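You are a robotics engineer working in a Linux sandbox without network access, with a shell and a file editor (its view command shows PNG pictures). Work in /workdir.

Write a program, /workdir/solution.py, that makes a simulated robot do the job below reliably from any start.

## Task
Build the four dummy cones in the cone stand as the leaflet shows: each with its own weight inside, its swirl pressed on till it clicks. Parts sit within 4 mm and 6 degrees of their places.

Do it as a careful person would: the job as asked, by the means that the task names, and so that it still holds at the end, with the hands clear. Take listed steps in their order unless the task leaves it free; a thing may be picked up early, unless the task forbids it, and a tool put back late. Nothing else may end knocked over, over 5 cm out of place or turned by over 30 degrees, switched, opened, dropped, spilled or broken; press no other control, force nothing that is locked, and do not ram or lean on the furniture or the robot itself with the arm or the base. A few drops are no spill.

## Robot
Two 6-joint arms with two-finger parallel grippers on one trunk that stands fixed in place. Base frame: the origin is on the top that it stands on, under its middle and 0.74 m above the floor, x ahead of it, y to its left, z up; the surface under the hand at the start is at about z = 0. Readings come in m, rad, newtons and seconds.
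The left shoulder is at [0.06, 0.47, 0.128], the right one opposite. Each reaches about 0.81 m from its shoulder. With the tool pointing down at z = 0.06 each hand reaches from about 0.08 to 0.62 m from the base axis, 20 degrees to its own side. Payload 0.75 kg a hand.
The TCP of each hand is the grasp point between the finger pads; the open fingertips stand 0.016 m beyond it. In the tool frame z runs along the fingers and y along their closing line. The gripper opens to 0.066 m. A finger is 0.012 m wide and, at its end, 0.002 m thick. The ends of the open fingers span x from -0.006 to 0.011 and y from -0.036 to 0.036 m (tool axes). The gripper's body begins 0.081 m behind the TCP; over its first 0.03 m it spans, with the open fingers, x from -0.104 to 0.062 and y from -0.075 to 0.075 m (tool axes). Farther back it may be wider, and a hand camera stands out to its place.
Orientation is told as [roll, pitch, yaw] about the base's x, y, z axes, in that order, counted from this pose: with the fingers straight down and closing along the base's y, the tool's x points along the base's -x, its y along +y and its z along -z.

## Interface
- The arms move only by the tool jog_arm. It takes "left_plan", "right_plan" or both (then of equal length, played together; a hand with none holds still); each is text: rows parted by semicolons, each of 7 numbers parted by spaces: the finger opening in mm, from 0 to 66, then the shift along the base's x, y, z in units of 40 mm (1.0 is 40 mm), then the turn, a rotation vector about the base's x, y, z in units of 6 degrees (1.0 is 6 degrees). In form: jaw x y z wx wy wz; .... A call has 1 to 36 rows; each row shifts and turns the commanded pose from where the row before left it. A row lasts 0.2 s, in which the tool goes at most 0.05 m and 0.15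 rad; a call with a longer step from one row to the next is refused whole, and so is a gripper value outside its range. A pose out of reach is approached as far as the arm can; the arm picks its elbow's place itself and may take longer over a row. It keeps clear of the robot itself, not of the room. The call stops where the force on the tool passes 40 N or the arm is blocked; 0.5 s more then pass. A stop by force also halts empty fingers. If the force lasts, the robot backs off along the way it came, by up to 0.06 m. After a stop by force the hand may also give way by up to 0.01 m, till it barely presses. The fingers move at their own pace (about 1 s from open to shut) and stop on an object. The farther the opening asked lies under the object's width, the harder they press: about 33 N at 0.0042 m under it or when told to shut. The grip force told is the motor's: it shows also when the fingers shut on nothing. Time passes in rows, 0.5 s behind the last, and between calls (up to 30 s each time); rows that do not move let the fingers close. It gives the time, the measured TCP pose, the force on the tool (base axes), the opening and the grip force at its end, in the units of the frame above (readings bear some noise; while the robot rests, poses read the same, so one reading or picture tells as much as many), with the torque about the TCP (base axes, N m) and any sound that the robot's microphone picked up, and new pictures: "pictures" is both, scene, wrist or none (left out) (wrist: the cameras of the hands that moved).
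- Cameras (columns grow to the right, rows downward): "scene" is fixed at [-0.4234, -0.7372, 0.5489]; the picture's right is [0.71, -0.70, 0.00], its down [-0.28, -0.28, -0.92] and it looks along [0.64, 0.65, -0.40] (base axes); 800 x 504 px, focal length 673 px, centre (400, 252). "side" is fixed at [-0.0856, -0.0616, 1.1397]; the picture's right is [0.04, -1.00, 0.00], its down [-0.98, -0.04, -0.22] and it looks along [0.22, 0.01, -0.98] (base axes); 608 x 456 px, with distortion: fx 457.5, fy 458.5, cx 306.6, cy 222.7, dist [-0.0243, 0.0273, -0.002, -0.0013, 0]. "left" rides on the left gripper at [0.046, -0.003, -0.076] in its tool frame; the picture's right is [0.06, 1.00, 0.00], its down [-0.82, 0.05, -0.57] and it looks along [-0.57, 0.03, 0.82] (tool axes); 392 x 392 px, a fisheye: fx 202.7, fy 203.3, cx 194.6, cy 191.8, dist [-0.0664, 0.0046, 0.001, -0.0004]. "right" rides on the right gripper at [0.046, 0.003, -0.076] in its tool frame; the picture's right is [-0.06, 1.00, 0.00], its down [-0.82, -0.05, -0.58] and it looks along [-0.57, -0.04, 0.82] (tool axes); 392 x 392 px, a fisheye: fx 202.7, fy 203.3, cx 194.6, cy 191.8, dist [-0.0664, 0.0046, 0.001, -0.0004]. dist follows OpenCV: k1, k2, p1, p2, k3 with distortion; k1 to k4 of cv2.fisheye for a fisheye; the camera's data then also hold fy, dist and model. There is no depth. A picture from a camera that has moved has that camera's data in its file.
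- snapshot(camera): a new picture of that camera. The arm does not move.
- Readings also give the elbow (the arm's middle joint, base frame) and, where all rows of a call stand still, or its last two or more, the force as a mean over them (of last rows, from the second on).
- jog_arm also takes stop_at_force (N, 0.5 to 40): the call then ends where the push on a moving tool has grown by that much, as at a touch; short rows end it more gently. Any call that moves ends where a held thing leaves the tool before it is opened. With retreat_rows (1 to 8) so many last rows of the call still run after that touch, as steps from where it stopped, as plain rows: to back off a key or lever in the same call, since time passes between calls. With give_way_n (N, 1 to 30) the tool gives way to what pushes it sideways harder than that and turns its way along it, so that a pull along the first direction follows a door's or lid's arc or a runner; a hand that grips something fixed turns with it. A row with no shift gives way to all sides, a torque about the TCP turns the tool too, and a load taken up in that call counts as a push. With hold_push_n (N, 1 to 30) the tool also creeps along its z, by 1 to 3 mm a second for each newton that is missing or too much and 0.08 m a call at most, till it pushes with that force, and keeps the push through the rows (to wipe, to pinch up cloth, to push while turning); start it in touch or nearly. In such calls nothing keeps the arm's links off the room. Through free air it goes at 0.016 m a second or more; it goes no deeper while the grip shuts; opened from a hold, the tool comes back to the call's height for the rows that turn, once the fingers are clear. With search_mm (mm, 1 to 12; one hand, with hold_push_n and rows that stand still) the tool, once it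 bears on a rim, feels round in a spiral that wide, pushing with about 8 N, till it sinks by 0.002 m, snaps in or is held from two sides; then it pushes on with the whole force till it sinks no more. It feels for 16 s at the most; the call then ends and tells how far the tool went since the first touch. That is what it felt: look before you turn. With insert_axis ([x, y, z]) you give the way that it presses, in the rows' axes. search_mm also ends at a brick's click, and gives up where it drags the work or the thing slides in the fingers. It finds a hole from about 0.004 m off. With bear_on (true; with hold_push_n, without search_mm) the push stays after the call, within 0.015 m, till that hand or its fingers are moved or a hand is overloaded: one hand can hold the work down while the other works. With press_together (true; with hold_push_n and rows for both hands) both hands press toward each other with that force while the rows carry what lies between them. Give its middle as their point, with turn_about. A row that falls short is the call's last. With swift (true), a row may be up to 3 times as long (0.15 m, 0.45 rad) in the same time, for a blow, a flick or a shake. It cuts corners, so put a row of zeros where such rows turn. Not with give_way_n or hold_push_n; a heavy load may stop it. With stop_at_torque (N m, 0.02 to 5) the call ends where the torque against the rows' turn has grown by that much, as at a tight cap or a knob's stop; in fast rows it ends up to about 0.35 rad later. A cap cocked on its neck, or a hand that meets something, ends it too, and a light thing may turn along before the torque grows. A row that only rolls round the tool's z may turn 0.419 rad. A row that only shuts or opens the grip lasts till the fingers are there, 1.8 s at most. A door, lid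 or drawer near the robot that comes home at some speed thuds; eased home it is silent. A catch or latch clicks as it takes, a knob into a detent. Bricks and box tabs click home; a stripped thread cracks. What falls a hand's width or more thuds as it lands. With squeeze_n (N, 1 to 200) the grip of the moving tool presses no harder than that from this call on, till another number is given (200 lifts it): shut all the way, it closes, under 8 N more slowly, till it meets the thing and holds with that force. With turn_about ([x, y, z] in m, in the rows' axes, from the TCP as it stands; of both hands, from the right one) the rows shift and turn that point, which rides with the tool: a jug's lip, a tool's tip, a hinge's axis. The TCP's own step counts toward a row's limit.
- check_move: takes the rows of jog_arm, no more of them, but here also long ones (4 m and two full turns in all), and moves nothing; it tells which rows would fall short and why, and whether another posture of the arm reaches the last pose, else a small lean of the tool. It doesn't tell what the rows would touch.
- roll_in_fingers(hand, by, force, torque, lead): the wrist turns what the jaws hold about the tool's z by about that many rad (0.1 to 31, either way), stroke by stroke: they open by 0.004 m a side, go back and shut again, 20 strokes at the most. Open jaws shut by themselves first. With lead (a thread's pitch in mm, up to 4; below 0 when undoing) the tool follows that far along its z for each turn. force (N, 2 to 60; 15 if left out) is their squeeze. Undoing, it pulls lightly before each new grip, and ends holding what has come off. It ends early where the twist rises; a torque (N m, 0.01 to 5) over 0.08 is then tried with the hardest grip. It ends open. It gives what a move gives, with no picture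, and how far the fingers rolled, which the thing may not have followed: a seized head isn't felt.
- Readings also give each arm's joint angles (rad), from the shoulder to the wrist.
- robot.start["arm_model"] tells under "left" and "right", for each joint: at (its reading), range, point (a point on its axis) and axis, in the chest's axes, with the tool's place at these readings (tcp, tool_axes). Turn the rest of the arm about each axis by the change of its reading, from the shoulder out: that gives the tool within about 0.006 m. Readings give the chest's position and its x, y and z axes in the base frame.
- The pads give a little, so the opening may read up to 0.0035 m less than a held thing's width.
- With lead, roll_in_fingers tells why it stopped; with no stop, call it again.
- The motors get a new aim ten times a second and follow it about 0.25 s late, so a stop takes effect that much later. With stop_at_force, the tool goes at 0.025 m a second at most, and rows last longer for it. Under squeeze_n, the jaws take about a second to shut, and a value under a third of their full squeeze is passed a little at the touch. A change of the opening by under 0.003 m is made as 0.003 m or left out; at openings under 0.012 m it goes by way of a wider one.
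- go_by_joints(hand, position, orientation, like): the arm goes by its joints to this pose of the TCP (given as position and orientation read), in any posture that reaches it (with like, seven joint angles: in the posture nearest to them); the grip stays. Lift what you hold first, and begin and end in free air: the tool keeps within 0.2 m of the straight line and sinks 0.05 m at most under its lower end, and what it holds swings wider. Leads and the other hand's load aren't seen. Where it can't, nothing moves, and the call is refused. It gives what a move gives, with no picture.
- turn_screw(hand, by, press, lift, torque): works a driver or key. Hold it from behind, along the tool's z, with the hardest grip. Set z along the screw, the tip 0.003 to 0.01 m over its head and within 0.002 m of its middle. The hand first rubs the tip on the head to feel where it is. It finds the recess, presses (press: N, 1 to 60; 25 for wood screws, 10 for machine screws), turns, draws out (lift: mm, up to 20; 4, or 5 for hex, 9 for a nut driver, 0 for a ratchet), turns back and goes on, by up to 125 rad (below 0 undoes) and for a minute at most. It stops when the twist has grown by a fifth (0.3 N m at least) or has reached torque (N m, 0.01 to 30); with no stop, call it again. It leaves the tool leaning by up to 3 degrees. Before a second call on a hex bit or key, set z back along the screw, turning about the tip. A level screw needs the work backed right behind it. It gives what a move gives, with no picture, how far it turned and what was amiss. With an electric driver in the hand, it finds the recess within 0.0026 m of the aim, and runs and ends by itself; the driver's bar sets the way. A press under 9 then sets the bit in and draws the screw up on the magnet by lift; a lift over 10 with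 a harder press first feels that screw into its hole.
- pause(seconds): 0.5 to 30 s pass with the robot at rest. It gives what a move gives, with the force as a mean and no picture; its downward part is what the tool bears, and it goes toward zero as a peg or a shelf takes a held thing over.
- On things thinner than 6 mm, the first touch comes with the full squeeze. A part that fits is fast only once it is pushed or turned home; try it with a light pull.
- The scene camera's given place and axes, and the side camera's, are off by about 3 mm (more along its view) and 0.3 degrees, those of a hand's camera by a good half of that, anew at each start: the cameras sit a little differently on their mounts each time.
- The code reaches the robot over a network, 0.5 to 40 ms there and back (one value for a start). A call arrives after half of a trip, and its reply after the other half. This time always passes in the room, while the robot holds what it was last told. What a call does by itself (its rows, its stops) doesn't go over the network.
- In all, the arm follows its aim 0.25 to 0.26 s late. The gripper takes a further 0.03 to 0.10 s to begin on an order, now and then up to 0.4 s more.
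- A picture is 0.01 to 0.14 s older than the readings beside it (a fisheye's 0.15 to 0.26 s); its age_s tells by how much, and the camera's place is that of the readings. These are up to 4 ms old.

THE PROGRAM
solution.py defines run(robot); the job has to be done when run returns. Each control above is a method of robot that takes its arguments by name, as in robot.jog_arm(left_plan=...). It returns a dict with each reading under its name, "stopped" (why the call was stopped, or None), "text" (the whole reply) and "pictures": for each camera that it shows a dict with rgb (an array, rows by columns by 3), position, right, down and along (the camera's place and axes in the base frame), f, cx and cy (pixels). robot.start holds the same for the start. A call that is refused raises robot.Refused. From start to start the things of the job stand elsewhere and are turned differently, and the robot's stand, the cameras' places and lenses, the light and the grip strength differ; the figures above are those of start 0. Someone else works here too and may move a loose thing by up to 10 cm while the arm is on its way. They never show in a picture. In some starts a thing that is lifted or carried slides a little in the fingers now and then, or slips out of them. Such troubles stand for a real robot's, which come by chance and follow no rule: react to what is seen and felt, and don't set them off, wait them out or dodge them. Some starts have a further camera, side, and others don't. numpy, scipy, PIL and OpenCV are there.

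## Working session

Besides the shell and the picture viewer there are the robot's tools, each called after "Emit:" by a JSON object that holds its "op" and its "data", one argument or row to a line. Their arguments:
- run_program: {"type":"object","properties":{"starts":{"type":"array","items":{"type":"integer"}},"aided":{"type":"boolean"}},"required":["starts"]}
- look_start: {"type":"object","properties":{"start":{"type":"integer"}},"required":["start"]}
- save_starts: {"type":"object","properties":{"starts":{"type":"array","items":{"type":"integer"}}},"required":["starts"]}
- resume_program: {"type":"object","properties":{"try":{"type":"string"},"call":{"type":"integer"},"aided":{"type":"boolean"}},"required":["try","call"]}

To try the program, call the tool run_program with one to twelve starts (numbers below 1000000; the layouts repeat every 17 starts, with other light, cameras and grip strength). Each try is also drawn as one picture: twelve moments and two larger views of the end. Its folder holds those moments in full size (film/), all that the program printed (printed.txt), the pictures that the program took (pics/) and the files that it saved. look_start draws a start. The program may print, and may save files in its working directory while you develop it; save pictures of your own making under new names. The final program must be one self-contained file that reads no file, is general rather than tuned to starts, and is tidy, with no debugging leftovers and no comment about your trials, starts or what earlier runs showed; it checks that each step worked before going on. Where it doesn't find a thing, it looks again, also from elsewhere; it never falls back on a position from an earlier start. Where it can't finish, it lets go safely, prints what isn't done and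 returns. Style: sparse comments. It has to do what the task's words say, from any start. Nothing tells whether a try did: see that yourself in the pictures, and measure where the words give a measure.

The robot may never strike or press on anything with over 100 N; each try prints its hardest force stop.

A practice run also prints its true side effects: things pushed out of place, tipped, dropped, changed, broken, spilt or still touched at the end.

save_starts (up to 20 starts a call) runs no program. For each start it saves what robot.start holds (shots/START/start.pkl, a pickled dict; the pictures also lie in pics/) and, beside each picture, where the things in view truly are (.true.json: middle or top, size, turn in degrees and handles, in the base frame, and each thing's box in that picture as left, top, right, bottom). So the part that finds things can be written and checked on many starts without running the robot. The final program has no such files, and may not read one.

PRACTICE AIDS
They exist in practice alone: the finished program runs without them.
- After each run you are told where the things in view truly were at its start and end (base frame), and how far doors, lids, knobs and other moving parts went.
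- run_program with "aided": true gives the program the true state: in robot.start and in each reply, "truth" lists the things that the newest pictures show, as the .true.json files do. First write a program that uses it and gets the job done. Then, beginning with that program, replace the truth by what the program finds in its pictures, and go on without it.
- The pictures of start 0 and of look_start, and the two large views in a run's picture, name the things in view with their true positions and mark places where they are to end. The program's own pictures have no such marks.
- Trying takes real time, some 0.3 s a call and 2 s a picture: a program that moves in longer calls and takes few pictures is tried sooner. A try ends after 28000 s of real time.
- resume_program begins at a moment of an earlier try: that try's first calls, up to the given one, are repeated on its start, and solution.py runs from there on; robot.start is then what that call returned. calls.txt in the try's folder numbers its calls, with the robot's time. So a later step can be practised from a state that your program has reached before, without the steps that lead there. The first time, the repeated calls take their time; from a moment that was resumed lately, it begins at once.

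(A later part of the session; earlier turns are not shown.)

View /workdir/runs/026_start81133/film.png

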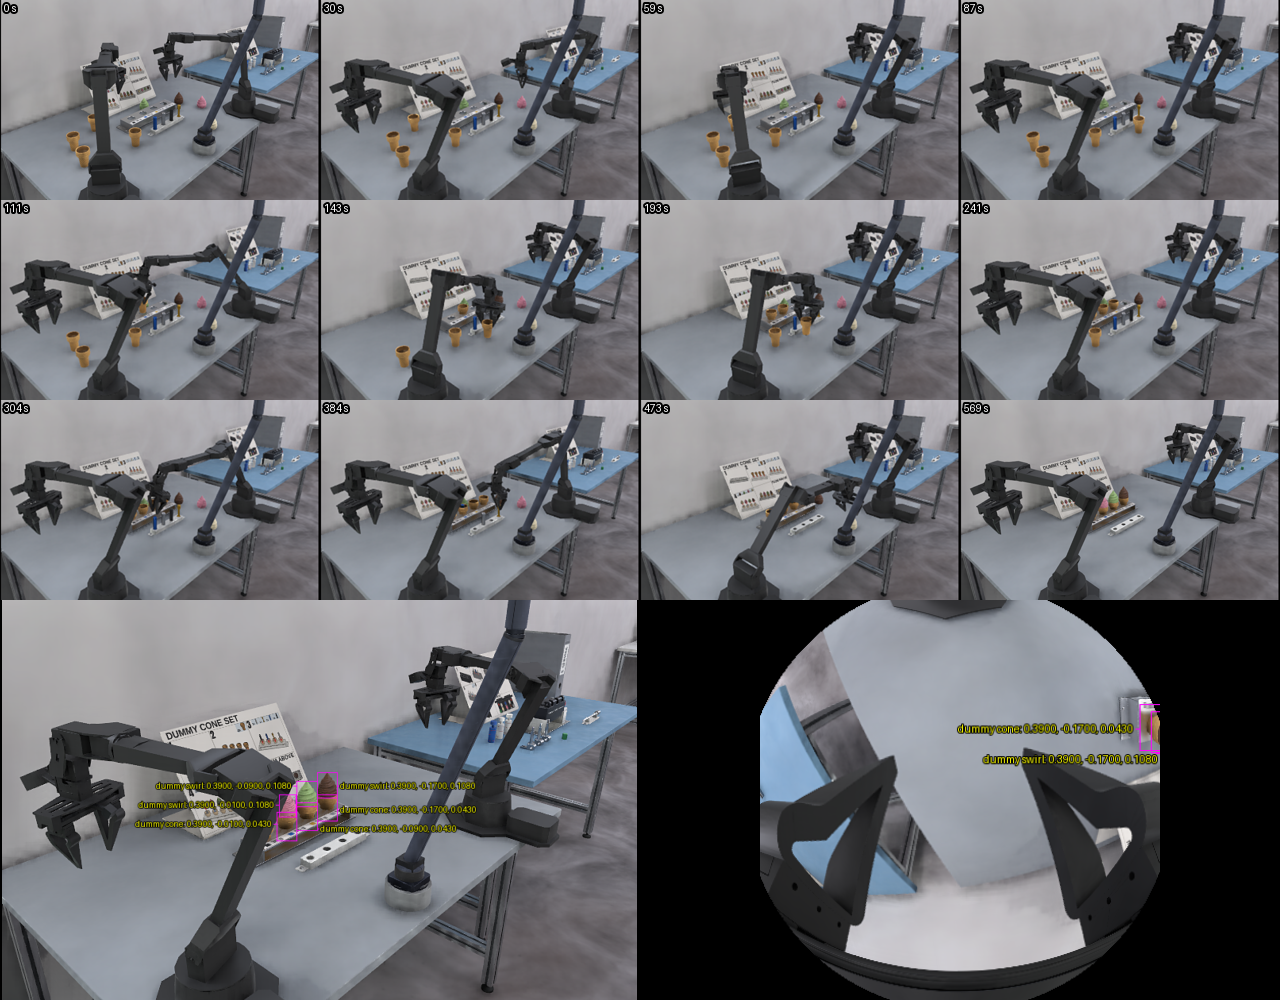

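```bash
cd /workdir && sed -n 520,1040p solution.py
```

```text
            error, J = ((found - pixels) * normals).sum(1), -self.slopes(points, normals)
            step = np.zeros(3)
            for _ in range(5):
                weight = strength / (1 + ((error - J @ step) * 3 / reach) ** 2)
                step = np.linalg.solve(J.T @ (J * weight[:, None]) + np.eye(3) / spread ** 2,
                                       J.T @ (weight * error) - (self.eye - start) / spread ** 2)
            self.pose = pose(step) @ self.pose
        return np.mean((strength > 0) & (abs(error - J @ step) < 1))


def gathered(part, views):
    """The votes within the part's silhouettes; views are rows of (eye, rays, votes)."""
    return sum(votes[part.covers(eye, rays)].sum() for eye, rays, votes in views)


def climb(part, views, moves, scales=(4, 2, 1)):
    """Moves the part by the given twists till its silhouettes gather the most votes."""
    best = gathered(part, views)
    for scale in scales:
        for move in [*moves, *-moves] * 2:
            for _ in range(8):
                before = part.pose
                part.pose = nudged(before, scale * move, part.middle)
                score = gathered(part, views)
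                if score <= best:
                    part.pose = before
                    break
                best = score
    return best


FINGERS_DOWN = np.diag([-1., 1., -1., 1.])
WIDE_OPEN = .066
# Per joint: how far it trails its aim when it moves (rad), and how stiff it is (N m / rad).
SLACK = np.array([.0015, .007, .004, .0007, .003, .0015])
SLACK_PER_METRE = np.array([0, .027, 0, 0, 0, 0])
STIFFNESS = np.array([150., 450., 450., 40., 100., 40.])
# Prior spread of an arm's errors: joint zeros, sag, base, flange, and the rest at one posture.
ARM_SPREAD = np.r_[.015, .02, .02, .035, .035, .035, .02, .02,
                   [.002] * 3, [.003] * 3, [.001] * 3, [.004] * 3, [.0005] * 3, [.002] * 3]


class Arm:
    """One arm: its readings, its calibration and its moves, which are given as true poses."""

    def __init__(self, robot, side):
        self.robot, self.side = robot, side
        model = robot.start["arm_model"][side]
        points = np.array(model["point"] + [model["tcp"]]) + robot.start["chest position"]
        self.shoulder = points[1]
        self.outward = np.sign(self.shoulder[1])
        self.upper, self.fore, self.hand = np.linalg.norm(np.diff(points[[1, 3, 5, 7]], axis=0),
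                                                          axis=1)
        self.errors = np.zeros(len(ARM_SPREAD))
        self.calibrated = False
        self.mount, self.mount_match = None, -1.
        self.lead = np.zeros(6)
        self.load = np.zeros(6)
        self.jaw = WIDE_OPEN
        self.held = self.hold = self.texture = None
        self.parked = self.clicked = False
        self.read(robot.start)
        self.aim = self.reading

    def read(self, reply):
        self.reply = reply
        roll, pitch, yaw = reply[self.side + "_orientation"]
        self.reading = (pose(reply[self.side + "_position"], UP * yaw) @ pose(turn=(0, pitch, 0))
                        @ pose(turn=(roll, 0, 0)) @ FINGERS_DOWN)
        self.opening = reply[self.side + "_grip_width"]
        self.force = np.array(reply[self.side + "_wrist_force"])
        for sound in re.findall("snap|click|pop", str(reply.get("heard"))):
            self.clicked = sound != "pop"
        if self.held:
            self.held.pose = self.tool @ self.hold

    @property
    def tool(self):
        return self.true_pose(self.reading)

    def off(self, T):
        return np.linalg.norm(self.tool[:3, 3] - T[:3, 3])

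    def wrist(self, T):
        return T[..., :3, 3] - self.hand * T[..., :3, 2]

    def stretch(self, T):
        return np.linalg.norm(self.wrist(T) - self.shoulder, axis=-1)

    def bearing(self, point):
        return np.arctan2(point[..., 1] - self.shoulder[1], point[..., 0] - self.shoulder[0])

    def across(self, T):
        return unit(np.cross(UP, self.wrist(T) - self.shoulder))

    def forearm(self, T):
        out = unit(self.wrist(T) - self.shoulder)
        length = np.clip(self.stretch(T), .05, self.upper + self.fore - .002)[..., None]
        cosine = (self.fore ** 2 - self.upper ** 2 + length ** 2) / (2 * length * self.fore)
        return out * cosine - np.cross(out, self.across(T)) * np.sqrt(1 - cosine ** 2)

    def bend(self, T):
        """The fingers' direction along the forearm, and square to it on the lower side."""
        forearm, fingers = self.forearm(T), T[..., :3, 2]
        return (fingers * forearm).sum(-1), (fingers * np.cross(self.across(T), forearm)).sum(-1)

    def roll(self, T):
        """The angle of the last joint."""
        hinge = np.cross(self.forearm(T), T[..., :3, 2])
        return np.arctan2((hinge * T[..., :3, 0]).sum(-1), (hinge * T[..., :3, 1]).sum(-1))

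    def polar(self, T):
        """A tool pose as bearing, radius, height, two leans and the roll."""
        bearing = self.bearing(T[:3, 3])
        R = rotation(-UP * bearing) @ (T @ FINGERS_DOWN)[:3, :3]
        swing = unit(np.cross(UP, R[:, 2])) * lean(R)
        spun = rotation(-swing) @ R
        return np.r_[bearing, np.linalg.norm(T[:2, 3] - self.shoulder[:2]), T[2, 3], swing[:2],
                     np.arctan2(spun[1, 0], spun[0, 0])]

    def from_polar(self, values):
        bearing, radius, height, sideways, outward, roll = values
        return (pose(self.shoulder * (1, 1, 0), UP * bearing)
                @ pose((radius, 0, height), (sideways, outward, 0))
                @ pose(turn=UP * roll) @ FINGERS_DOWN)

    def within_reach(self, T):
        """The pose with the fingers leaning outward or inward as far as is needed to reach it."""
        across = np.cross(unit((T[:3, 3] - self.shoulder) * (1, 1, 0)), UP)
        for _ in range(80):
            along, below = self.bend(T)
            outward = self.stretch(T) > REACH + .002 or along < -.53
            if not outward and below > .15:
                break
            T = nudged(T, np.r_[0, 0, 0, across * (.01 if outward else -.01)])
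        return T

    def joints(self, T):
        """The six joints' axes and a point on each, for a tool pose."""
        wrist, across, forearm, fingers = self.wrist(T), self.across(T), self.forearm(T), T[:3, 2]
        elbow = wrist - self.fore * forearm
        return (np.array([UP, across, across, forearm, unit(np.cross(forearm, fingers)), fingers]),
                np.array([self.shoulder, self.shoulder, elbow, wrist, wrist, wrist]))

    def jacobian(self, T):
        axes, points = self.joints(T)
        return np.hstack([np.cross(axes, T[:3, 3] - points), axes]).T

    def true_pose(self, reading, errors=None, joints=None):
        errors = self.errors if errors is None else errors
        axes, points = joints or self.joints(reading)
        offsets = errors[:6].copy()
        offsets[1:3] += errors[6:8] * np.linalg.norm((points[3] - points[1:3])[:, :2], axis=1)
        T = reading @ pose(errors[14:17], errors[17:20])
        for axis, point, offset in zip(axes[::-1], points[::-1], offsets[::-1]):
            T = nudged(T, np.concatenate([(0, 0, 0), axis * offset]), point)
        return nudged(nudged(T, errors[8:14], self.shoulder), errors[20:26])

    def reading_for(self, T):
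        reading = T
        for _ in range(3):
            reading = nudged(reading, twist_between(self.true_pose(reading), T))
        return reading

    def plan_text(self, twists):
        rows = [np.r_[self.jaw * 1000, t[:3] / .04, np.degrees(t[3:]) / 6] for t in twists]
        return {self.side + "_plan": ";".join(" ".join("%.5f" % v for v in row) for row in rows)}

    def jog(self, twists, picture=False, **options):
        rows = []
        for twist in twists:
            count = int(max(np.linalg.norm(twist[:3]) / .049, np.linalg.norm(twist[3:]) / .147)) + 1
            rows += [twist / count] * count
        rows += [np.zeros(6)] * (2 if picture else 0)
        while rows:
            batch, rows = rows[:36], rows[36:]
            if picture and not rows:
                options["pictures"] = "wrist"
            self.read(self.robot.jog_arm(**self.plan_text(batch), **options))
            if self.reply["stopped"] or "out of reach" in self.reply["text"]:
                self.aim, self.lead, self.load = self.reading, np.zeros(6), np.zeros(6)
                return False
        return True

    def move(self, path, touching=False, push=0., **options):
        """Follows true poses, leading each joint by its slack and by the give under a push.

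        In free air the move also makes up for the error at its start.
        """
        last, twists = self.aim if touching else self.reading, []
        for T in path:
            aim = self.reading_for(T)
            twist, J = twist_between(last, aim), self.jacobian(aim)
            slack, load = SLACK + SLACK_PER_METRE * self.polar(aim)[1], J[2] * -push / STIFFNESS
            turns = np.linalg.solve(J, twist) + load - self.load
            lead = np.clip(self.lead + slack * (turns / .0018) ** 3, -slack, slack)
            twists.append(twist + J @ (lead - self.lead + load - self.load))
            last, self.lead, self.load = aim, lead, load
        self.aim = last
        return self.jog(twists, **options)

    def relax(self):
        """Ends a push, leaving the aim where the joints' friction keeps the hand still."""
        twist = twist_between(self.aim, self.reading)
        twist -= self.jacobian(self.aim) @ (self.load + self.lead / 2)
        self.aim, self.lead, self.load = self.reading, self.lead / 2, np.zeros(6)
        self.jog([twist / 2] * 2)

    def straight(self, target, step=.02, touching=False):
        start = self.true_pose(self.aim if touching else self.reading)
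        twist = twist_between(start, target)
        count = int(max(np.linalg.norm(twist[:3]) / step, np.linalg.norm(twist[3:]) / .08)) + 1
        return [nudged(start, twist * (i + 1) / count) for i in range(count)]

    def go(self, target, step=.02, touching=False, **options):
        return self.move(self.straight(target, step, touching), touching, **options)

    def settle(self, target, tolerance=.001, tip=0., tries=10):
        """Corrects the pose till the point tip metres below the tool is within tolerance."""
        for attempt in range(tries + 1):
            error = twist_between(self.tool, target)
            off = error[:3] + np.cross(error[3:], -UP * tip)
            if (np.linalg.norm(off * (1, 1, .6)) < tolerance * (1 + attempt / 8)
                    and np.linalg.norm(error[3:5]) < .015):
                return
            if attempt == tries or self.force[2] > 13 or np.linalg.norm(self.force) > 22:
                break
            if not self.go(target):
                raise Setback("the %s arm was stopped" % self.side)
        if np.linalg.norm(off) > .004:
            raise Setback("the %s arm does not get to its place" % self.side)

    def lift(self, height, **options):
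        steps = np.linspace(0, height, int(height / .008) + 2)[1:]
        return self.move([self.within_reach(raised(self.tool, h)) for h in steps], **options)

    def grips(self):
        return bool(self.held) and self.opening > 1.3 * self.held.radius

    def set_jaw(self, opening, **options):
        self.jaw = min(opening, WIDE_OPEN)
        return self.jog([np.zeros(6)] * 2, **options)

    def picture(self):
        """The hand camera's picture for the latest readings, posed as calibrated so far."""
        pictures = self.reply.get("pictures") or {}
        if self.side not in pictures:
            pictures = self.robot.snapshot(camera=self.side)["pictures"]
        self.reply = {**self.reply, "pictures": None}
        picture = Picture(pictures[self.side])
        picture.balance()
        if not self.calibrated and self.opening > .06:
            picture.pose = inverse(self.reading) @ picture.pose
            edges = finger_edges(self.opening)
            inside = edges[:, :3] * (0, 1, 0) + (.004, 0, -.01)
            match = picture.align(edges, .003, (14, 8, 4, 2, 2), inside)
            if match > self.mount_match:
                self.mount, self.mount_match = picture.pose, match
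        picture.pose = self.tool @ self.mount
        picture.hide_gripper(self.tool, self.opening)
        return picture


class World:
    """What is known of the bench: the fixtures, the parts and both arms' errors."""

    def __init__(self, arms):
        size = len(ARM_SPREAD)
        self.arms = arms
        self.blocks = {arms[0]: slice(0, size), arms[1]: slice(size, 2 * size),
                       "stand": slice(2 * size, 2 * size + 3), "rack": slice(2 * size + 3, None)}
        self.state = np.zeros(2 * size + 6)
        self.covariance = np.diag(np.r_[ARM_SPREAD, ARM_SPREAD, [.1] * 6] ** 2)
        self.fixtures = {}
        self.leaflet, self.leaflet_scores = None, 0
        self.parts, self.dropped = [], set()

    def fixture(self, name, state=None):
        return flat_pose(*(self.state if state is None else state)[self.blocks[name]])

    def hole(self, slot):
        return self.fixture("stand") @ pose((0, HOLES[slot], 0))

    def seat(self, kind, slot):
        return pose(self.hole(slot)[:3, 3] + UP * SEAT[kind])

    def pockets(self):
        return [self.fixture("rack") @ pose((0, y, RACK_FLOOR)) for y in POCKETS]

    def in_slot(self, slot):
        return [p for p in self.parts if p.place == "stand" and p.slot == slot]

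    def screened(self, eye, points):
        """Which points lie behind the mast's foot, the stand or the rack."""
        rays = points - eye
        screened = rays_hit(MAST_BASE, eye, rays.reshape(-1, 3), 1).reshape(rays.shape[:-1])
        for name in self.fixtures:
            low, high = BOXES[name][0]
            share = (high[2] - eye[2]) / np.minimum(rays[..., 2:], -1e-6)
            local = carried(inverse(self.fixture(name)), eye + share * rays)
            screened |= (share[..., 0] < .98) & (box_distance(local, low, high) < .0015)
        return screened

    def hidden(self, eye, points, but=None):
        hidden = self.screened(eye, points)
        for part in self.parts:
            if part is not but:
                hidden |= part.covers(eye, points - eye, .98, .0015)
        return hidden

    def contrast(self, eye, points, part):
        """Which way the tone changes from the part's outline to what lies behind it."""
        behind = np.zeros((len(points), 3))
        if part.name not in TINTS:
            return behind
        for other in sorted(self.parts, key=lambda p: -np.linalg.norm(p.middle - eye)):
            if other is not part and other.name in TINTS:
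                behind[other.covers(eye, points - eye)] = TINTS[other.name]
        return unit(behind - TINTS[part.name])

    def match(self, picture, part, reach):
        """For each visible edge of the part a row of (point, slopes, error, strength)."""
        edges, outline = part.edges(picture.eye)
        if len(edges):
            pixels, normals = picture.trace(edges)
            keep = picture.sample(picture.clear, pixels) > 0
            keep &= ~self.hidden(picture.eye, edges[:, :3], part)
        if not len(edges) or not keep.any():
            return np.zeros((0, 8))
        points, pixels, normals = edges[keep, :3], pixels[keep], normals[keep]
        outward = np.sign(((pixels - picture.project(part.middle)) * normals).sum(1))
        change = (outward * outline[keep])[:, None] * self.contrast(picture.eye, points, part)
        found, strength = picture.find_edges(pixels, normals, reach, change)
        error = ((found - pixels) * normals).sum(1)
        return np.c_[points, picture.slopes(points, normals), error, strength]

    def fit(self, pictures, part, spread, pivot=None, prior=None, reaches=(5, 3, 2, 2)):
        """Fits the part to its edges; the columns of spread are the prior's one-sigma twists.

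        Gives the share of the visible edges that were found, and how many those are.
        """
        pivot = pose(UP * (part.height / 2 if pivot is None else pivot))
        prior = (part.pose if prior is None else prior) @ pivot
        stiffness = np.linalg.inv(spread @ spread.T)
        for reach in reaches:
            matches = np.vstack([self.match(picture, part, reach) for picture in pictures])
            if len(matches) < 8:
                return 0., 0
            points, slopes, (error, strength) = matches[:, :3], matches[:, 3:6], matches[:, 6:].T
            centre = (part.pose @ pivot)[:3, 3]
            J = np.hstack([slopes, np.cross(points - centre, slopes)])
            drift, step = twist_between(prior, part.pose @ pivot), np.zeros(6)
            for _ in range(4):
                weight = strength / (1 + ((error - J @ step) * 3 / reach) ** 2) * (2 / reach) ** 2
                step = np.linalg.solve(J.T @ (J * weight[:, None]) + stiffness,
                                       J.T @ (weight * error) - stiffness @ drift)
            part.pose = nudged(part.pose, step, centre)
        good = (strength > 0) & (abs(error - J @ step) < (1.6 if part.kind == "swirl" else 1))
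        return good.mean(), good.sum()

    def adjust(self, arm, picture, start, fixtures, reaches, anchors=None):
        """One iterated Kalman update from the fixtures' edges.

        Anchors are rough pixels of the stand's edges to begin from. Gives the new state, its
        covariance, and for each fixture the share and number of edges that were found.
        """
        own, joints = self.blocks[arm], arm.joints(arm.reading)
        state, information = start.copy(), np.linalg.inv(self.covariance)
        owner = np.concatenate([[name] * len(edges) for name, edges in fixtures.items()])

        def camera(errors):
            return arm.true_pose(arm.reading, errors, joints) @ arm.mount

        picture.pose = camera(state[own])
        by_errors = np.array([twist_between(picture.pose, camera(state[own] + 1e-4 * e)) / 1e-4
                              for e in np.eye(len(ARM_SPREAD))]).T
        for reach in ([] if anchors is None else [None] * 3) + list(reaches):
            edges = np.vstack([carried_edges(self.fixture(name, state), model)
                               for name, model in fixtures.items()])
            points, (pixels, normals) = edges[:, :3], picture.trace(edges)
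            visible = picture.sample(picture.clear, pixels) > 0
            visible &= (unit(picture.eye - points)[:, 2] > .2) & ~self.hidden(picture.eye, points)
            if reach is None:
                found, strength = pixels.copy(), .01 * (owner == "stand")
                found[owner == "stand"] = anchors
            else:
                found, strength = picture.find_edges(pixels, normals, reach)
                strength = strength * visible * min(1, (2 / reach) ** 2)
            error, slopes = ((found - pixels) * normals).sum(1), picture.slopes(points, normals)
            J = np.zeros((len(points), len(state)))
            J[:, own] = -np.hstack([slopes, np.cross(points - picture.eye, slopes)]) @ by_errors
            for name in fixtures:
                lever = points - self.fixture(name, state)[:3, 3]
                J[:, self.blocks[name]] = (np.c_[slopes[:, :2], np.cross(lever, slopes)[:, 2]]
                                           * (owner == name)[:, None])
            step = np.zeros(len(state))
            for power in 1, 1, 2, 2:
                weight = strength / (1 + ((error - J @ step) * 2.5 / (reach or 999)) ** 2) ** power
                normal = J.T @ (J * weight[:, None]) + information
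                pull = J.T @ (weight * error) - information @ (state - start)
                step = np.linalg.solve(normal, pull)
            state = state + step
            picture.pose = camera(state[own])
        good = (strength > 0) & (abs(error - J @ step) < .8)
        match = {name: (good[owner == name].sum() / max(visible[owner == name].sum(), 1),
                        good[owner == name].sum()) for name in fixtures}
        return state, np.linalg.inv(normal), match

    def accept(self, state, covariance):
        for part in self.parts:
            if part.place in self.fixtures:
                part.pose = (self.fixture(part.place, state) @ inverse(self.fixture(part.place))
                             @ part.pose)
        self.state, self.covariance = state, covariance
        for arm in self.arms:
            arm.errors = state[self.blocks[arm]]

    def lock_on(self, arm, picture):
        """Searches the whole picture for the stand."""
        rough, results = picture.pose, []
        for guess in picture.stand_guesses():
            picture.pose, start = rough, self.state.copy()
            if "stand" not in self.fixtures:
                start[self.blocks["stand"]] = guess
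            anchors = picture.project(carried(flat_pose(*guess), STAND_EDGES[:, :3]))
            results.append(self.adjust(arm, picture, start, {**self.fixtures, "stand": STAND_EDGES},
                                       (6, 5, 4, 3, 3, 2, 2), anchors))
            if results[-1][2]["stand"][0] > .75:
                break
        state, covariance, match = max(results, key=lambda result: np.prod(result[2]["stand"]))
        if match["stand"][0] > .6 and match["stand"][1] > 80:
            self.accept(state, covariance)
            self.fixtures["stand"], arm.calibrated = STAND_EDGES, True

    def find_rack(self, pictures):
        """Takes the rack as found once the pictures show all four weights in it."""
        for guess in peaks(sum(picture.rack_scores() for picture in pictures), 5):
            self.parts = weights = self.name_weights(pictures, flat_pose(*guess))
            spread = np.diag([.004, .004, .0005, .005, .005, .001])
            shares = [self.fit(pictures, weight, spread)[0] for weight in weights]
            if weights and np.median(shares) > .55:
                feet = np.array([weight.pose[:2, 3] for weight in weights])
                (along, centre), misfit = np.polyfit(POCKETS, feet, 1, full=True)[:2]
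                if misfit.sum() < .005 ** 2:
                    block = self.blocks["rack"]
                    self.state[block] = *centre, np.arctan2(-along[0], along[1])
                    self.covariance[block, block] = np.diag([.001, .0005, .01]) ** 2
                    self.fixtures["rack"] = RACK_EDGES
                    for weight, pocket in zip(weights, self.pockets()):
                        weight.pose = pocket
                    return
        self.parts = []

    @staticmethod
    def name_weights(pictures, rack):
        """The weights in the rack, told apart by their colours; none if that is not plain."""
        posts = [Part("steel", rack @ pose((0, y, RACK_FLOOR))) for y in POCKETS]
        counts, totals = np.zeros((4, 4)), np.full((4, 1), 10)
        for picture in pictures:
            masks = np.stack([picture.coloured(name) for name in WEIGHTS], -1)
            for count, total, post in zip(counts, totals, posts):
                rows, columns, rays = picture.around(post.middle, .06)
                own = post.covers(picture.eye, rays, grow=-.003)
                own &= picture.clear[rows, columns] > 0
                for other in posts:
                    if other is not post:
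                        own &= ~other.covers(picture.eye, rays)
                count += masks[rows, columns][own].sum(0)
                total += own.sum()
        pockets, names = linear_sum_assignment(-counts / totals)
        if (counts / totals)[pockets, names].min() < .35:
            return []
        return [Part(WEIGHTS[n], posts[p].pose, "rack") for p, n in zip(pockets, names)]

    def locate_camera(self, arm, picture):
        """Improves the arm's calibration from the fixtures that a hand picture shows."""
        local = np.arange(len(self.state))[self.blocks[arm]][-6:]
        self.state[local] = self.covariance[local] = self.covariance[:, local] = 0
        self.covariance[local, local] = ARM_SPREAD[-6:] ** 2
        if arm.calibrated:
            unsure = np.sqrt(np.diag(self.covariance)[self.blocks[arm]][3:6]).max() > .008
            state, covariance, match = self.adjust(arm, picture, self.state, self.fixtures,
                                                   (8, 6, 4, 3, 2, 2) if unsure else (3, 2, 2))
            if match["stand"][0] > .55 and match["stand"][1] > 25:
                self.accept(state, covariance)
        else:
            self.lock_on(arm, picture)
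        self.accept(self.state, self.covariance)
        picture.pose = arm.tool @ arm.mount

    def locate_fixed_camera(self, picture):
        edges = np.vstack([carried_edges(self.fixture(name), model)
                           for name, model in self.fixtures.items()])
        given, edges = picture.pose, edges[~self.hidden(picture.eye, edges[:, :3])]
        match = picture.align(edges, .005, (5, 4, 3, 2, 2))
        if match < .5:
            picture.pose = given

    def find_leaflet(self, picture):
        """Adds up the evidence of all pictures so far; the leaflet cannot overlap the stand."""
        self.leaflet_scores = self.leaflet_scores + picture.leaflet_scores()
        behind_stand = SWEEP_X > self.fixture("stand")[0, 3] + .04
        self.leaflet = flat_pose(*peaks(self.leaflet_scores * behind_stand[:, None], 1)[0])

    def leaflet_distance(self, points):
        if self.leaflet is None:
            return np.ones(points.shape[:-1])
        local = carried(inverse(self.leaflet), points)
        face = unit(LEAFLET_SLOPE[::-1] * (-1, 1, 1))
        return np.maximum(local @ face, box_distance(local, (0, -LEAFLET_HALF, -1),
                                                     (.195, LEAFLET_HALF, LEAFLET_SLOPE[2])))

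    def robot_distance(self, points):
        """Distance to the camera mast and the arms' bases."""
        mast = np.linalg.norm(np.cross(points - MAST_FOOT, MAST_AXIS), axis=-1) - .04
        distances = [np.maximum(mast, .11 - points[..., 2])]
        posts = [((0, 0), .056, .05), ((0, 0), .046, .11)]
        for arm in self.arms:
            posts += [(arm.shoulder[:2], .068, .16), (arm.shoulder[:2], .105, .012)]
        for centre, radius, top in posts:
            radial = np.linalg.norm(points[..., :2] - centre, axis=-1) - radius
```

```bash
cd /workdir && sed -n 1040,1560p solution.py
```

```text
            radial = np.linalg.norm(points[..., :2] - centre, axis=-1) - radius
            distances.append(np.maximum(radial, points[..., 2] - top))
        return np.min(distances, 0)

    def fixture_distance(self, points):
        """Distance to all that is not a part."""
        distances = [self.leaflet_distance(points) - .006, self.robot_distance(points)]
        if "stand" in self.fixtures:
            distances.append(self.fixture("stand")[0, 3] + STAND_TO_WALL - points[..., 0])
        for name in self.fixtures:
            local = carried(inverse(self.fixture(name)), points)
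            distances += [box_distance(local, low, high) for low, high in BOXES[name]]
        return np.min(distances, 0)

    def distance(self, points, but=()):
        return np.min([self.fixture_distance(points)]
                      + [part.distance(points) for part in self.parts if part not in but], 0)

    def bears(self, part):
        """Whether the part could rest as it is posed."""
        gaps = np.minimum(self.distance(part.axis), part.axis[:, 2]) - part.radius
        if part.kind != "weight" or part.upright:
            return gaps.min() < .008 and part.gap > -.008
        return max(gaps[:5].min(), gaps[4:].min()) < .005 and (gaps > -.0035).sum() > 3

    def rod_rests(self, point, cell=.003):
        """Centres and axes of a weight laid down every way and everywhere near the point."""
        radius, steps = PROFILES["weight"][0, 0], np.arange(-46, 47) * cell
        grid = np.stack(np.meshgrid(*(point[:2, None] + steps), steps[49:80], indexing="ij"), -1)
        touching = (self.distance(grid) < radius - .001) & (self.robot_distance(grid) > radius)
        floor = np.maximum((grid[..., 2] * touching).max(-1), radius)
        cells, along = np.indices((65, 65)).reshape(2, -1).T + 14, np.linspace(-.036, .036, 7)
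        slopes = np.array(sorted(np.linspace(-.6, .6, 13), key=abs))
        centres, axes = [], []
        for direction in circle((0, 0, 0), 1, 60)[:30, :3]:
            under = (cells[:, None] + np.outer(along / cell, direction[:2])).round().astype(int)
            heights = (floor[under[..., 0], under[..., 1], None] - np.outer(along, slopes)).max(1)
            centres.append(np.c_[point[:2] + steps[cells], heights.min(1)])
            axes.append(unit(direction + np.outer(slopes[heights.argmin(1)], UP)))
        return np.array(centres), np.array(axes)

    def votes(self, picture, part, mask, radius=.075):
        """Rays near the part: 1 where they show its colour, 0 where it is hidden, else -1."""
        rows, columns, rays = picture.around(part.middle, radius)
        points = picture.eye + rays * np.linalg.norm(part.middle - picture.eye)
        clear = picture.clear[rows, columns] > 0
        votes = np.where(mask[rows, columns], 1., self.hidden(picture.eye, points, part) - 1.)
        return rows, columns, rays, votes * clear

    def filled(self, pictures, part):
        """How much of the part's silhouettes shows its colour."""
        inside = []
        for picture in pictures:
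            *_, rays, votes = self.votes(picture, part, picture.coloured(part.name))
            inside += list(votes[part.covers(picture.eye, rays)])
        return inside.count(1) / max(np.count_nonzero(inside), 20)

    def colour_mask(self, picture, name, but=None):
        """Where the picture shows that colour, other than on parts that are accounted for."""
        mask = picture.coloured(name)
        if name == "cone":
            mask |= (picture.light < -1.1) & (picture.chroma > .12) & (abs(picture.hue - 35) < 45)
        mask = (mask & (picture.clear > 0)).astype(np.uint8)
        mask = cv2.morphologyEx(mask, cv2.MORPH_OPEN, np.ones((3, 3)))
        contours, _ = cv2.findContours(mask, cv2.RETR_EXTERNAL, cv2.CHAIN_APPROX_SIMPLE)
        rows, columns = np.nonzero(cv2.drawContours(mask, contours, -1, 1, -1))
        rays = picture.rays_at(rows, columns)
        for part in self.parts:
            if part.place != "bench" and part is not but:
                known = part.covers(picture.eye, rays, grow=.003 if picture.fisheye else .008)
                mask[rows[known], columns[known]] = 0
        return mask

    def detect(self, picture, name):
        """Parts of that name which the picture shows standing on the bench."""
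        mask = self.colour_mask(picture, name)
        unexplained, found = mask.copy(), []
        for _ in range(12):
            depth = cv2.distanceTransform(unexplained, cv2.DIST_L2, 3)
            row, column = np.unravel_index(depth.argmax(), depth.shape)
            if depth[row, column] < 4:
                break
            cv2.circle(unexplained, (int(column), int(row)), int(2 * depth[row, column]), 0, -1)
            ray = picture.rays_at(row, column)
            spot = picture.at_height(ray, .06 if name == "cone" else .025)
            part = Part(name, pose(spot * (1, 1, 0)))
            scale = np.linalg.norm(spot - picture.eye) / picture.focal[0]
            if (not on_bench(spot) or ray[2] > -.28 or self.leaflet_distance(spot) < -.01
                    or depth[row, column] * scale < .4 * part.radius):
                continue
            rows, columns, rays, votes = self.votes(picture, part, mask)
            climb(part, [(picture.eye, rays, votes)], .002 * np.eye(6)[:2])
            inside = votes[part.covers(picture.eye, rays)]
            shown = (inside > 0).sum() / max(len(inside), 1)
            if shown < .45 or (inside < 0).sum() > .36 * (inside > 0).sum():
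                continue
            share, _ = self.fit([picture], part, np.diag([.01, .01, .001, .004, .004, .001]))
            if share > .55:
                own = part.covers(picture.eye, rays, grow=.004)
                hull = cv2.convexHull(np.c_[columns[own], rows[own]].astype(np.int32))
                for image in mask, unexplained:
                    cv2.fillConvexPoly(image, hull, 0)
                part.doubt = scale * (3 if picture.fisheye else 6) / (shown * share * -ray[2])
                part.seen_in = picture
                found.append(part)
        return found

    def refit(self, picture, part, close, wide, twists, pivot):
        """Fits a part close to where it was; if that is poor, also from each of the twists."""
        prior, mask = part.pose, picture.coloured(part.name)
        view = picture.eye, *self.votes(picture, part, mask)[2:]

        def rated(share, count):
            filled = gathered(part, [view]) if part.name in TINTS else 1
            return share * count * max(filled, 1) ** 2, share, part.pose

        best = rated(*self.fit([picture], part, close, pivot))
        if best[1] < .75:
            fits = [(1.25 * best[0], *best[1:])]
            for twist in twists:
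                part.pose = nudged(prior, twist, carried(prior, UP * pivot))
                fits.append(rated(*self.fit([picture], part, wide, pivot, prior, (7, 5, 3, 2, 2))))
            best = max(fits, key=lambda fit: fit[0])
        part.pose = best[2]
        return best[1]

    def find_in_hand(self, picture, arm, just_gripped):
        """Fits the held part, which may have slid or turned between the pads."""
        axes = np.kron(np.eye(2), arm.tool[:3, :3])
        slides = [axes @ (x, 0, 0, 0, turn, 0) - np.r_[UP * drop, 0, 0, 0] for x, drop, turn
                  in product((-.005, 0, .005), (-.005, 0, .005, .011, .018), (-.2, 0, .2))]
        return self.refit(picture, arm.held, axes * (.002, .0005, .002, .005, .03, .005),
                          axes * (.006, .0005, .008, .01, .15, .01),
                          [] if just_gripped else slides, GRIP_HEIGHT[arm.held.kind]) > .45

    def find_again(self, picture, part):
        """Fits a part that sits in the rack or the stand, or is astray."""
        astray = part.place == "astray"
        turn = .01 if part.upright else .04
        spread = np.diag([.002, .002, .002 if astray else .0005, turn, turn, turn])
        shifts = [np.r_[picture.pose[:3, :2] @ shift, 0, 0, 0]
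                  for shift in product((-.005, 0, .005), repeat=2) if astray]
        share = self.refit(picture, part, spread, 2 * spread, shifts, part.height / 2)
        part.pose = raised(part.pose, max(-part.gap - .001, 0))
        return share

    def missing(self, picture, part):
        """Whether the picture plainly shows bare bench where the part should be."""
        rows, columns, rays, votes = self.votes(picture, part, picture.coloured(part.name))
        inside = part.covers(picture.eye, rays)
        bare = picture.bare[rows, columns] & (votes < 0)
        return inside.sum() > 30 and bare[inside].mean() > .75

    def update_parts(self, picture):
        """Brings the list of standing cones and swirls up to date with a picture."""
        for name in ("cone",) + SWIRLS:
            known = [p for p in self.parts if (p.name, p.place) == (name, "bench")]
            self.parts = [p for p in self.parts if p not in known]
            for new in self.detect(picture, name):
                old = min(known, key=lambda p: apart(p.pose, new.pose), default=None)
                if old is None or apart(old.pose, new.pose) > .045:
                    known += [] if name in self.dropped else [new]
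                    continue
                if new.doubt < 3 * old.doubt:
                    old.pose, old.doubt = new.pose, new.doubt
                old.seen_in = picture
            self.parts += known
            for part in known:
                if part.seen_in is not picture and self.missing(picture, part):
                    self.parts.remove(part)


class Hunt:
    """Gathers from many pictures where a lost part lies, and how."""

    HEIGHTS = (.009, .022, .036, .05, .066, .085, .1, .118)

    def __init__(self, world, name, near):
        self.world, self.name = world, name
        xs = np.arange(-.5, STAND_TO_WALL, .006) + world.fixture("stand")[0, 3]
        z, x, y = np.meshgrid(self.HEIGHTS, xs, np.arange(*BENCH[:, 1], .006), indexing="ij")
        self.points = np.stack([x, y, z], -1).reshape(-1, y.shape[-1], 3)
        free = (world.distance(self.points) > .002) & on_bench(self.points * (0, 1, 0), .04)
        if name in ("black", "steel", "blue"):
            free &= world.robot_distance(self.points) > .005 + self.points[..., 2]
        self.votes = np.where(free, -2 * self.points[..., 2], -99)
        self.remoteness = 0 if near is None else np.linalg.norm(self.points - near, axis=-1)
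        self.evidence = {}

    def steel_signs(self, picture, rays):
        """Steel mirrors the grey around it: it shows as streaks on the bench, or as a change."""
        if picture.fisheye:
            grain = np.linalg.norm(picture.grain(), axis=-1)
            odd, bare = (grain > .5) & (rays[..., 2] < -.35), grain < .2
            odd &= cv2.erode(picture.clear * (picture.light > -.8), np.ones((7, 7))) > 0
            track = np.array([picture.at_height(rays[odd], z) for z in (0, .018, .04, .08)])
            odd[odd] = (self.world.distance(track).min(0) > .011) & on_bench(track[0])
        else:
            odd = cv2.morphologyEx(np.uint8(picture.changed), cv2.MORPH_CLOSE, np.ones((3, 3))) > 0
            bare = .3 * (picture.bare & ~odd)
            for pocket in self.world.pockets():
                odd[odd] = ~Part("steel", pocket).covers(picture.eye, rays[odd], grow=.004)
        return odd & (picture.chroma < .2) & (picture.light > -.8), bare

    def weigh(self, picture):
        """Per pixel: 1 where it may show the part, -1 where it plainly does not, else 0."""
        world, rays = self.world, picture.rays @ picture.pose[:3, :3].T
        mask = picture.coloured(self.name)
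        bare = picture.bare & ~mask
        if self.name == "steel":
            mask, bare = self.steel_signs(picture, rays)
        elif self.name == "cone":
            mask = world.colour_mask(picture, "cone") > 0
        rays = rays[mask]
        known = np.zeros(len(rays), bool)
        for part in world.parts:
            if part.name == self.name or self.name not in ("blue", "green", "pink"):
                known |= part.covers(picture.eye, rays, grow=.004)
        marks = list(carried(world.fixture("stand"), SWATCHES))
        if self.name == "black":
            marks += [carried(pocket, UP * (RACK_TOP - RACK_FLOOR)) for pocket in world.pockets()]
        for mark in marks:
            known |= np.linalg.norm(picture.at_height(rays, mark[2]) - mark, axis=1) < .012
        mask[mask] = ~known
        mask = cv2.morphologyEx(mask.astype(np.uint8), cv2.MORPH_OPEN, np.ones((3, 3)))
        return (mask - np.float32(bare)) * picture.clear

    def add(self, picture):
        evidence = self.evidence[picture] = self.weigh(picture)
        votes = picture.sample(cv2.blur(evidence, (5, 5)), picture.project(self.points))
        hits, size = tuple(np.argwhere(votes > 0)[:30000].T), .025 if self.name in WEIGHTS else .055
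        if len(hits[0]):
            ring = circle((0, 0, 0), size, 8)[:, :3] @ picture.pose[:3, :3].T
            around = picture.sample(evidence, picture.project(self.points[hits][:, None] + ring))
            votes[hits] *= np.clip(2 - 4 * (around > 0).mean(1), 0, 1)  # too large for the part
        self.votes += votes * ~self.world.screened(picture.eye, self.points)

    def lead(self):
        """The likeliest place, if there is any."""
        rank = (self.votes > .7) * self.votes / (.15 + self.remoteness)
        best = np.unravel_index(rank.argmax(), rank.shape)
        return self.points[best] if rank[best] > 0 else None

    def examine(self, pictures, point):
        """Takes in new pictures; if they are close views of a point, they may give the part."""
        for picture in pictures:
            self.add(picture)
        if point is None:
            return None
        part = pictures and self.in_a_seat(pictures)
        if pictures and not part and self.name in WEIGHTS:
            part = self.best_fit(self.lying_poses(point, pictures), pictures)
        for _ in range(3):
            lead = self.lead()
            if part or lead is None or np.linalg.norm((lead - point)[:2]) > .08:
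                break
            part = pictures and self.best_fit(self.outlined_poses(lead, pictures), pictures)
            self.votes[np.linalg.norm(self.points - lead, axis=-1) < .03] -= 3
        return part

    def in_a_seat(self, pictures):
        """The part, if it has dropped into a hole of the stand or back into the rack."""
        world, part = self.world, Part(self.name, pose())
        seats = [(world.seat(part.kind, slot), "stand", slot) for slot in range(4)]
        if part.kind == "weight":
            seats += [(pocket, "rack", None) for pocket in world.pockets()]
        for seat, part.place, part.slot in seats:
            if all(p.kind != part.kind or apart(p.pose, seat) > .015 for p in world.parts):
                part.pose = seat
                share, count = world.fit(pictures, part, np.diag([.001] * 3 + [.01] * 3),
                                         reaches=(3, 2, 2))
                error, part.pose = twist_between(seat, part.pose), seat
                if (share > .58 and count > 40 and np.linalg.norm(error[:3]) < .004
                        and world.filled(pictures, part) > .4):
                    return part

    def lying_poses(self, point, pictures):
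        """Poses near the point in which a weight would lie along streaks of its colour."""
        (centres, axes), scores = self.world.rod_rests(point), 0
        for picture in pictures:
            own = picture.chroma < .16 if self.name == "steel" else picture.coloured(self.name)
            own = cv2.GaussianBlur(np.float32(own * picture.clear), (0, 0), 2)
            grain = picture.grain() * own[..., None] ** 2
            course = unit(picture.project(centres + .01 * axes) - picture.project(centres))
            for along in np.linspace(-.048, .048, 7):
                points = centres + along * axes
                streaks = picture.sample(grain, picture.project(points)) @ (1, 1j)
                match = np.maximum((streaks * (course @ (1, -1j)) ** 2).real, 0) ** 3
                match[self.world.screened(picture.eye, points)] = 0
                scores += match if abs(along) < .04 else -2 * match
        for _ in range(6):
            best = np.unravel_index(scores.argmax(), scores.shape)
            swing = unit(np.cross(UP, axes[best])) * np.arccos(axes[best][2])
            yield from (pose(centres[best] + UP * rise, swing) for rise in (-.002, .002))
            scores[np.linalg.norm(centres - centres[best], axis=-1) < .008] = -9

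    def outlined_poses(self, point, pictures):
        """Poses near the point in which the part's silhouettes cover the evidence."""
        part, views = Part(self.name, pose()), []
        for picture, evidence in self.evidence.items():
            if picture in pictures or not picture.fisheye:
                rows, columns, rays = picture.around(point, .085, 3000)
                votes = evidence[rows, columns]
                there = picture.at_height(rays, point[2])
                keep = (votes != 0) & ~self.world.screened(picture.eye, there) | (votes > 0)
                views.append((picture.eye, rays[keep], votes[keep] / max(len(rays), 1500)))
        moves, starts, half = np.diag([.002] * 3 + [.05] * 3), [], UP * part.height / 2
        for slant, yaw in [(0, 0), (np.pi, 0), *product((1., 1.7), np.arange(6) * np.pi / 3)]:
            part.pose = pose(point, UP * yaw) @ pose(turn=(0, slant, 0)) @ pose(-half)
            starts.append((climb(part, views, moves, (5, 2)), part.pose))
        for _, part.pose in sorted(starts, key=lambda start: -start[0])[:5]:
            climb(part, views, moves, (2, 1, .5))
            yield part.pose @ pose(half)

    def best_fit(self, middles, pictures):
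        """The part, if it can be fitted to the pictures from one of these poses of its middle."""
        world, part, fits = self.world, Part(self.name, pose(), "astray"), []
        for middle, slide in product(middles, (0, -.005, .005)):
            part.pose = middle @ pose(UP * (slide - part.height / 2))
            share, count = world.fit(pictures, part, np.diag([.004] * 3 + [.1] * 3))
            if share > (.62 if self.name in ("black", "steel") else .5) and world.bears(part):
                filled = world.filled(pictures, part)
                if count > 40 and share * filled > .42:
                    fits.append((share * count * filled ** 2, part.pose))
        if not fits:
            return None
        part.pose = max(fits, key=lambda fit: fit[0])[1]
        if part.kind == "weight" and lean(part.pose) > np.pi / 2:
            part.pose = part.pose @ pose(UP * part.height, (np.pi, 0, 0))
        if part.upright and part.gap < .004 and part.kind != "weight":
            part.pose, part.place, part.doubt = pose(part.middle * (1, 1, 0)), "bench", .004
        return part


PAD, TIP = np.array([.004, 0, .009]), np.array([.004, 0, .0174])
GRIP_HEIGHT = {"cone": .065, "weight": .071, "swirl": .0205}
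RELEASE = {"cone": .064, "weight": .024, "swirl": .064}
# Height of a part's foot when it is home, and where it enters its seat.
SEAT = {"cone": .005, "weight": .009, "swirl": .073}
ENTRY = {"cone": STAND_TOP, "weight": .081, "swirl": .089}
REACH, NEAREST, MOST_ROLL = .592, .125, 2.4
TILTS = np.radians([-20, -10, 0, 5, 10, 15, 20, 25, 30, 35, 40])
ALL_TILTS = np.radians(np.arange(-130, 131, 5))
SPINS = np.radians(np.arange(0, 360, 15))
RELAY_COST, DRAG_COST = 2.5, 40
# Leans at which a fallen part may be let go, with their costs: it rights itself, or it lies.
SLANTS = {"cone": {0: 0, .17: 1.5, 1.38: 14}, "weight": {0: 0, 1.57: 14},
          "swirl": {0: 0, .2: .5, .38: 2, 2.04: 14}}

# One move of a part: into its slot, to a spot of the bench for another grip, or a drag (no slot).
Leg = namedtuple("Leg", "cost arm part frame tilt spin slot spot slant", defaults=(None, None, 0))


def grasp(kind, tilt=0., spin=0.):
    """The tool pose in a part's frame; tilt turns the hand about its closing line."""
    shallow = .004 * np.clip(tilt / .7, -1, 1) ** 3 * (kind == "weight")
    return (pose(UP * GRIP_HEIGHT[kind], UP * spin) @ pose((-shallow, 0, 0), (0, -tilt, 0))
            @ FINGERS_DOWN @ pose(-PAD))


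def touch(tilt, spin=0.):
    """The tool pose that has the shut fingertips at the origin."""
    return pose(turn=UP * spin) @ pose(turn=(0, -tilt, 0)) @ FINGERS_DOWN @ pose(-TIP)


def crest(part, frame):
    """The top of the ring by which a fallen part is gripped."""
    top = unit(UP - frame[2, 2] * frame[:3, 2]) * part.radius
    return pose(carried(frame, UP * GRIP_HEIGHT[part.kind]) + top)


def frames_of(part):
    """The part's frame, with y level; a fallen weight has one for each end."""
    if part.upright:
        return [part.frame]
    bearing = np.arctan2(part.pose[1, 2], part.pose[0, 2])
    frame = pose(part.pose[:3, 3], UP * bearing) @ pose(turn=(0, lean(part.pose), 0))
    return [frame] + [frame @ pose(UP * part.height, (np.pi, 0, 0))] * (part.kind == "weight")


def opening_for(part):
    if part.kind != "weight":
        return WIDE_OPEN
    return .036 if part.upright and part.place != "stand" else .026


def hand_shape(opening):
    """Spheres that cover the hand, as rows of (centre, radius) in the tool frame."""
    corners = np.array([finger_section(opening, z) for z in np.linspace(.0174, -.055, 9)])
    fingers = np.vstack([corners.reshape(-1, 3), corners[:, :, 1::2].mean(2).reshape(-1, 3)])
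    rail = [(x, y, -.086, .012) for x in (-.02, .015) for y in np.linspace(-.065, .065, 9)]
    body = [(.052, 0, -.082, .018), (-.07, 0, -.112, .028), (-.098, 0, -.112, .028),
            (0, 0, -.14, .045), (0, 0, -.2, .045)]
    return np.vstack([np.c_[fingers, np.zeros(len(fingers))], rail, body])


class Planner:
    """Chooses hands, grips and ways that keep clear of what stands on the bench."""

    def __init__(self, world):
        self.world = world

    def clearance(self, poses, spheres, but=()):
        points = poses[..., None, :3, 3] + spheres[:, :3] @ poses[..., :3, :3].swapaxes(-1, -2)
        height = points[..., 2] * np.where(spheres[:, 3], 1, 3)  # fingertips may go near the bench
        return (np.minimum(self.world.distance(points, but), height) - spheres[:, 3]).min(-1)

    def room(self, arm, poses, opening, but=()):
        """The clearance of the empty hand and the forearm."""
        forearm = arm.wrist(poses) - np.multiply.outer([0, .06, .12], arm.forearm(poses))
        return np.minimum(self.clearance(poses, hand_shape(opening), but),
                          self.world.distance(forearm).min(0) - .048)

    def costs(self, arm, poses, opening, rise, but, least_room=.001):
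        """How awkward tool poses are that are approached from rise metres above."""
        stretch = np.maximum(arm.stretch(poses), arm.stretch(raised(poses, rise)))
        radius, tool_radius = (np.linalg.norm((point - arm.shoulder)[..., :2], axis=-1)
                               for point in (arm.wrist(poses), poses[..., :3, 3]))
        roll, (along, below), skew = arm.roll(poses), arm.bend(poses), poses[..., 2, 1]
        usable = ((stretch < REACH) & (radius > NEAREST) & (abs(roll) < MOST_ROLL) & (along > -.42)
                  & (below > .25) & (abs(skew) < .55) & (poses[..., 2, 2] < -.3))
        room = np.full(usable.shape, -1.)
        room[usable] = self.room(arm, poses[usable], opening, but)
        cost = (6 * (1 + poses[..., 2, 2]) + .15 * roll ** 2 + 6 * skew ** 2
                + (np.maximum(stretch - .56, 0) / .03) ** 2 + (np.maximum(.5 - below, 0) / .2) ** 2
                + (np.maximum(.34 - radius - tool_radius, 0) / .024) ** 2
                + (np.maximum(.014 - room, 0) / .006) ** 2)
        return np.where(room > least_room, cost, np.inf)

    def best_spins(self, arm, frame, grips, *limits):
        """For each grip the cheapest spin about the frame's z, and its cost."""
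        spins = np.array([pose(turn=UP * spin) for spin in SPINS])
        costs = self.costs(arm, frame @ spins @ grips[:, None], *limits)
        return SPINS[costs.argmin(1)], costs.min(1)

    def with_(self, part):
        return self.world.in_slot(part.slot) if part.place == "stand" else [part]

    def free_spots(self, part, arms, count=8):
        """Places on the bench with room around them, handy for these arms."""
        xs, ys = np.meshgrid(np.arange(.08, .5, .02), np.arange(-.44, .45, .02))
        spots = np.c_[xs.ravel(), ys.ravel(), np.zeros(xs.size)]
        room = np.minimum(*(self.world.distance(spots + UP * z, [part]) for z in (.002, .06)))
        far = np.max([np.linalg.norm(spots - arm.shoulder, axis=1) for arm in arms], 0)
        rank = np.where(room > .042, abs(far - .4) - np.minimum(room, .16 / len(arms)), np.inf)
        best = []
        while len(best) < count and np.isfinite(rank.min()):
            best.append(spots[rank.argmin()])
            rank[np.linalg.norm(spots - best[-1], axis=1) < .1 / len(arms)] = np.inf
        return [pose(spot) for spot in best]

    def ends_standing(self, part, slot, grips):
        """Where a standing part may go next, as (arm, cost of each grip, spot, slant)."""
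        kind, arms = part.kind, self.world.arms
        seat, rise = self.world.seat(kind, slot), ENTRY[kind] - SEAT[kind] + .012
        places = {arm: self.best_spins(arm, seat, grips, RELEASE[kind], rise,
                                       [part] + self.world.in_slot(slot))[1] for arm in arms}
        yield from ((arm, places[arm], None, 0) for arm in arms)
        for spot in self.free_spots(part, arms):
            there = {arm: self.best_spins(arm, spot, grips, opening_for(part), .04, [part])[1]
                     for arm in arms}
            rest = RELAY_COST + min((there[arm] + places[arm]).min() for arm in arms)
            yield from ((arm, there[arm] + rest, spot, 0) for arm in arms)

    def ends_fallen(self, part, grips):
        for arm in self.world.arms:
            for spot in self.free_spots(part, [arm], 4):
                for slant, rest in SLANTS[part.kind].items():
                    for slant in {slant, -slant}:
                        there = self.best_spins(arm, spot, part.resting(slant) @ grips,
                                                opening_for(part), .04, [part])[1]
                        yield arm, there + rest + RELAY_COST, spot, slant

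    def plan(self, part, slot):
        """The next leg of a part's way to a slot, or None."""
        tilts, frames = TILTS if part.upright else ALL_TILTS, frames_of(part)
        grips = np.array([grasp(part.kind, tilt) for tilt in tilts])
        limits = opening_for(part), .04, self.with_(part)
        picks = {arm: [(frame, *self.best_spins(arm, frame, grips, *limits)) for frame in frames]
                 for arm in self.world.arms}
        best = None
        for arm, ends, spot, slant in (self.ends_standing(part, slot, grips) if part.upright
                                       else self.ends_fallen(part, grips)):
            if spot is not None and best and best.cost < RELAY_COST:
                break
            tried = sum(.5 + np.exp(-((tilts - tilt) / .1) ** 2)
                        for hand, tilt in part.failed_grips if hand is arm)
            for frame, spins, costs in picks[arm]:
                total = costs + ends + tried
                k = total.argmin()
                if total[k] < (best.cost if best else np.inf):
                    best = Leg(total[k], arm, part, frame, tilts[k], spins[k], slot, spot, slant)
        return best

    def plan_drag(self, part):
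        """How to put a fingertip on a fallen part, or None."""
        tilts, legs = np.radians(np.arange(-40, 41, 10)), []
        touches = np.array([touch(tilt) for tilt in tilts])
        for arm, frame in product(self.world.arms, frames_of(part)):
            spins, costs = self.best_spins(arm, crest(part, frame), touches, 0, .04, [part])
            k = costs.argmin()
            if costs[k] < np.inf:
                legs.append(Leg(costs[k] + DRAG_COST, arm, part, frame, tilts[k], spins[k]))
        return min(legs, key=lambda leg: leg.cost, default=None)

    def way_out(self, part):
        """The level shift that gives a fallen part the most room."""
        shifts = circle((0, 0, 0), .01 + .8 * part.radius, 24)[:, :3]
        places = part.axis + shifts[:, None] / 2 + UP * np.array([0, .025])[:, None, None, None]
        room = np.minimum(self.world.distance(places, [part]), .05)
        return shifts[(room.min(2) + room.mean(2)).sum(0).argmax()]

    def put_pose(self, arm, place, slant, rise, but):
        """The best pose for setting the held part down at a place, or None."""
        part = arm.held
        grip = part.resting(slant) @ inverse(arm.hold)
        (spin,), (cost,) = self.best_spins(arm, place, grip[None], RELEASE[part.kind], rise,
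                                           [part] + but, -.003)
        return place @ pose(turn=UP * spin) @ part.resting(slant) if np.isfinite(cost) else None

    def allows(self, arm, T, part, rise=0., but=()):
```

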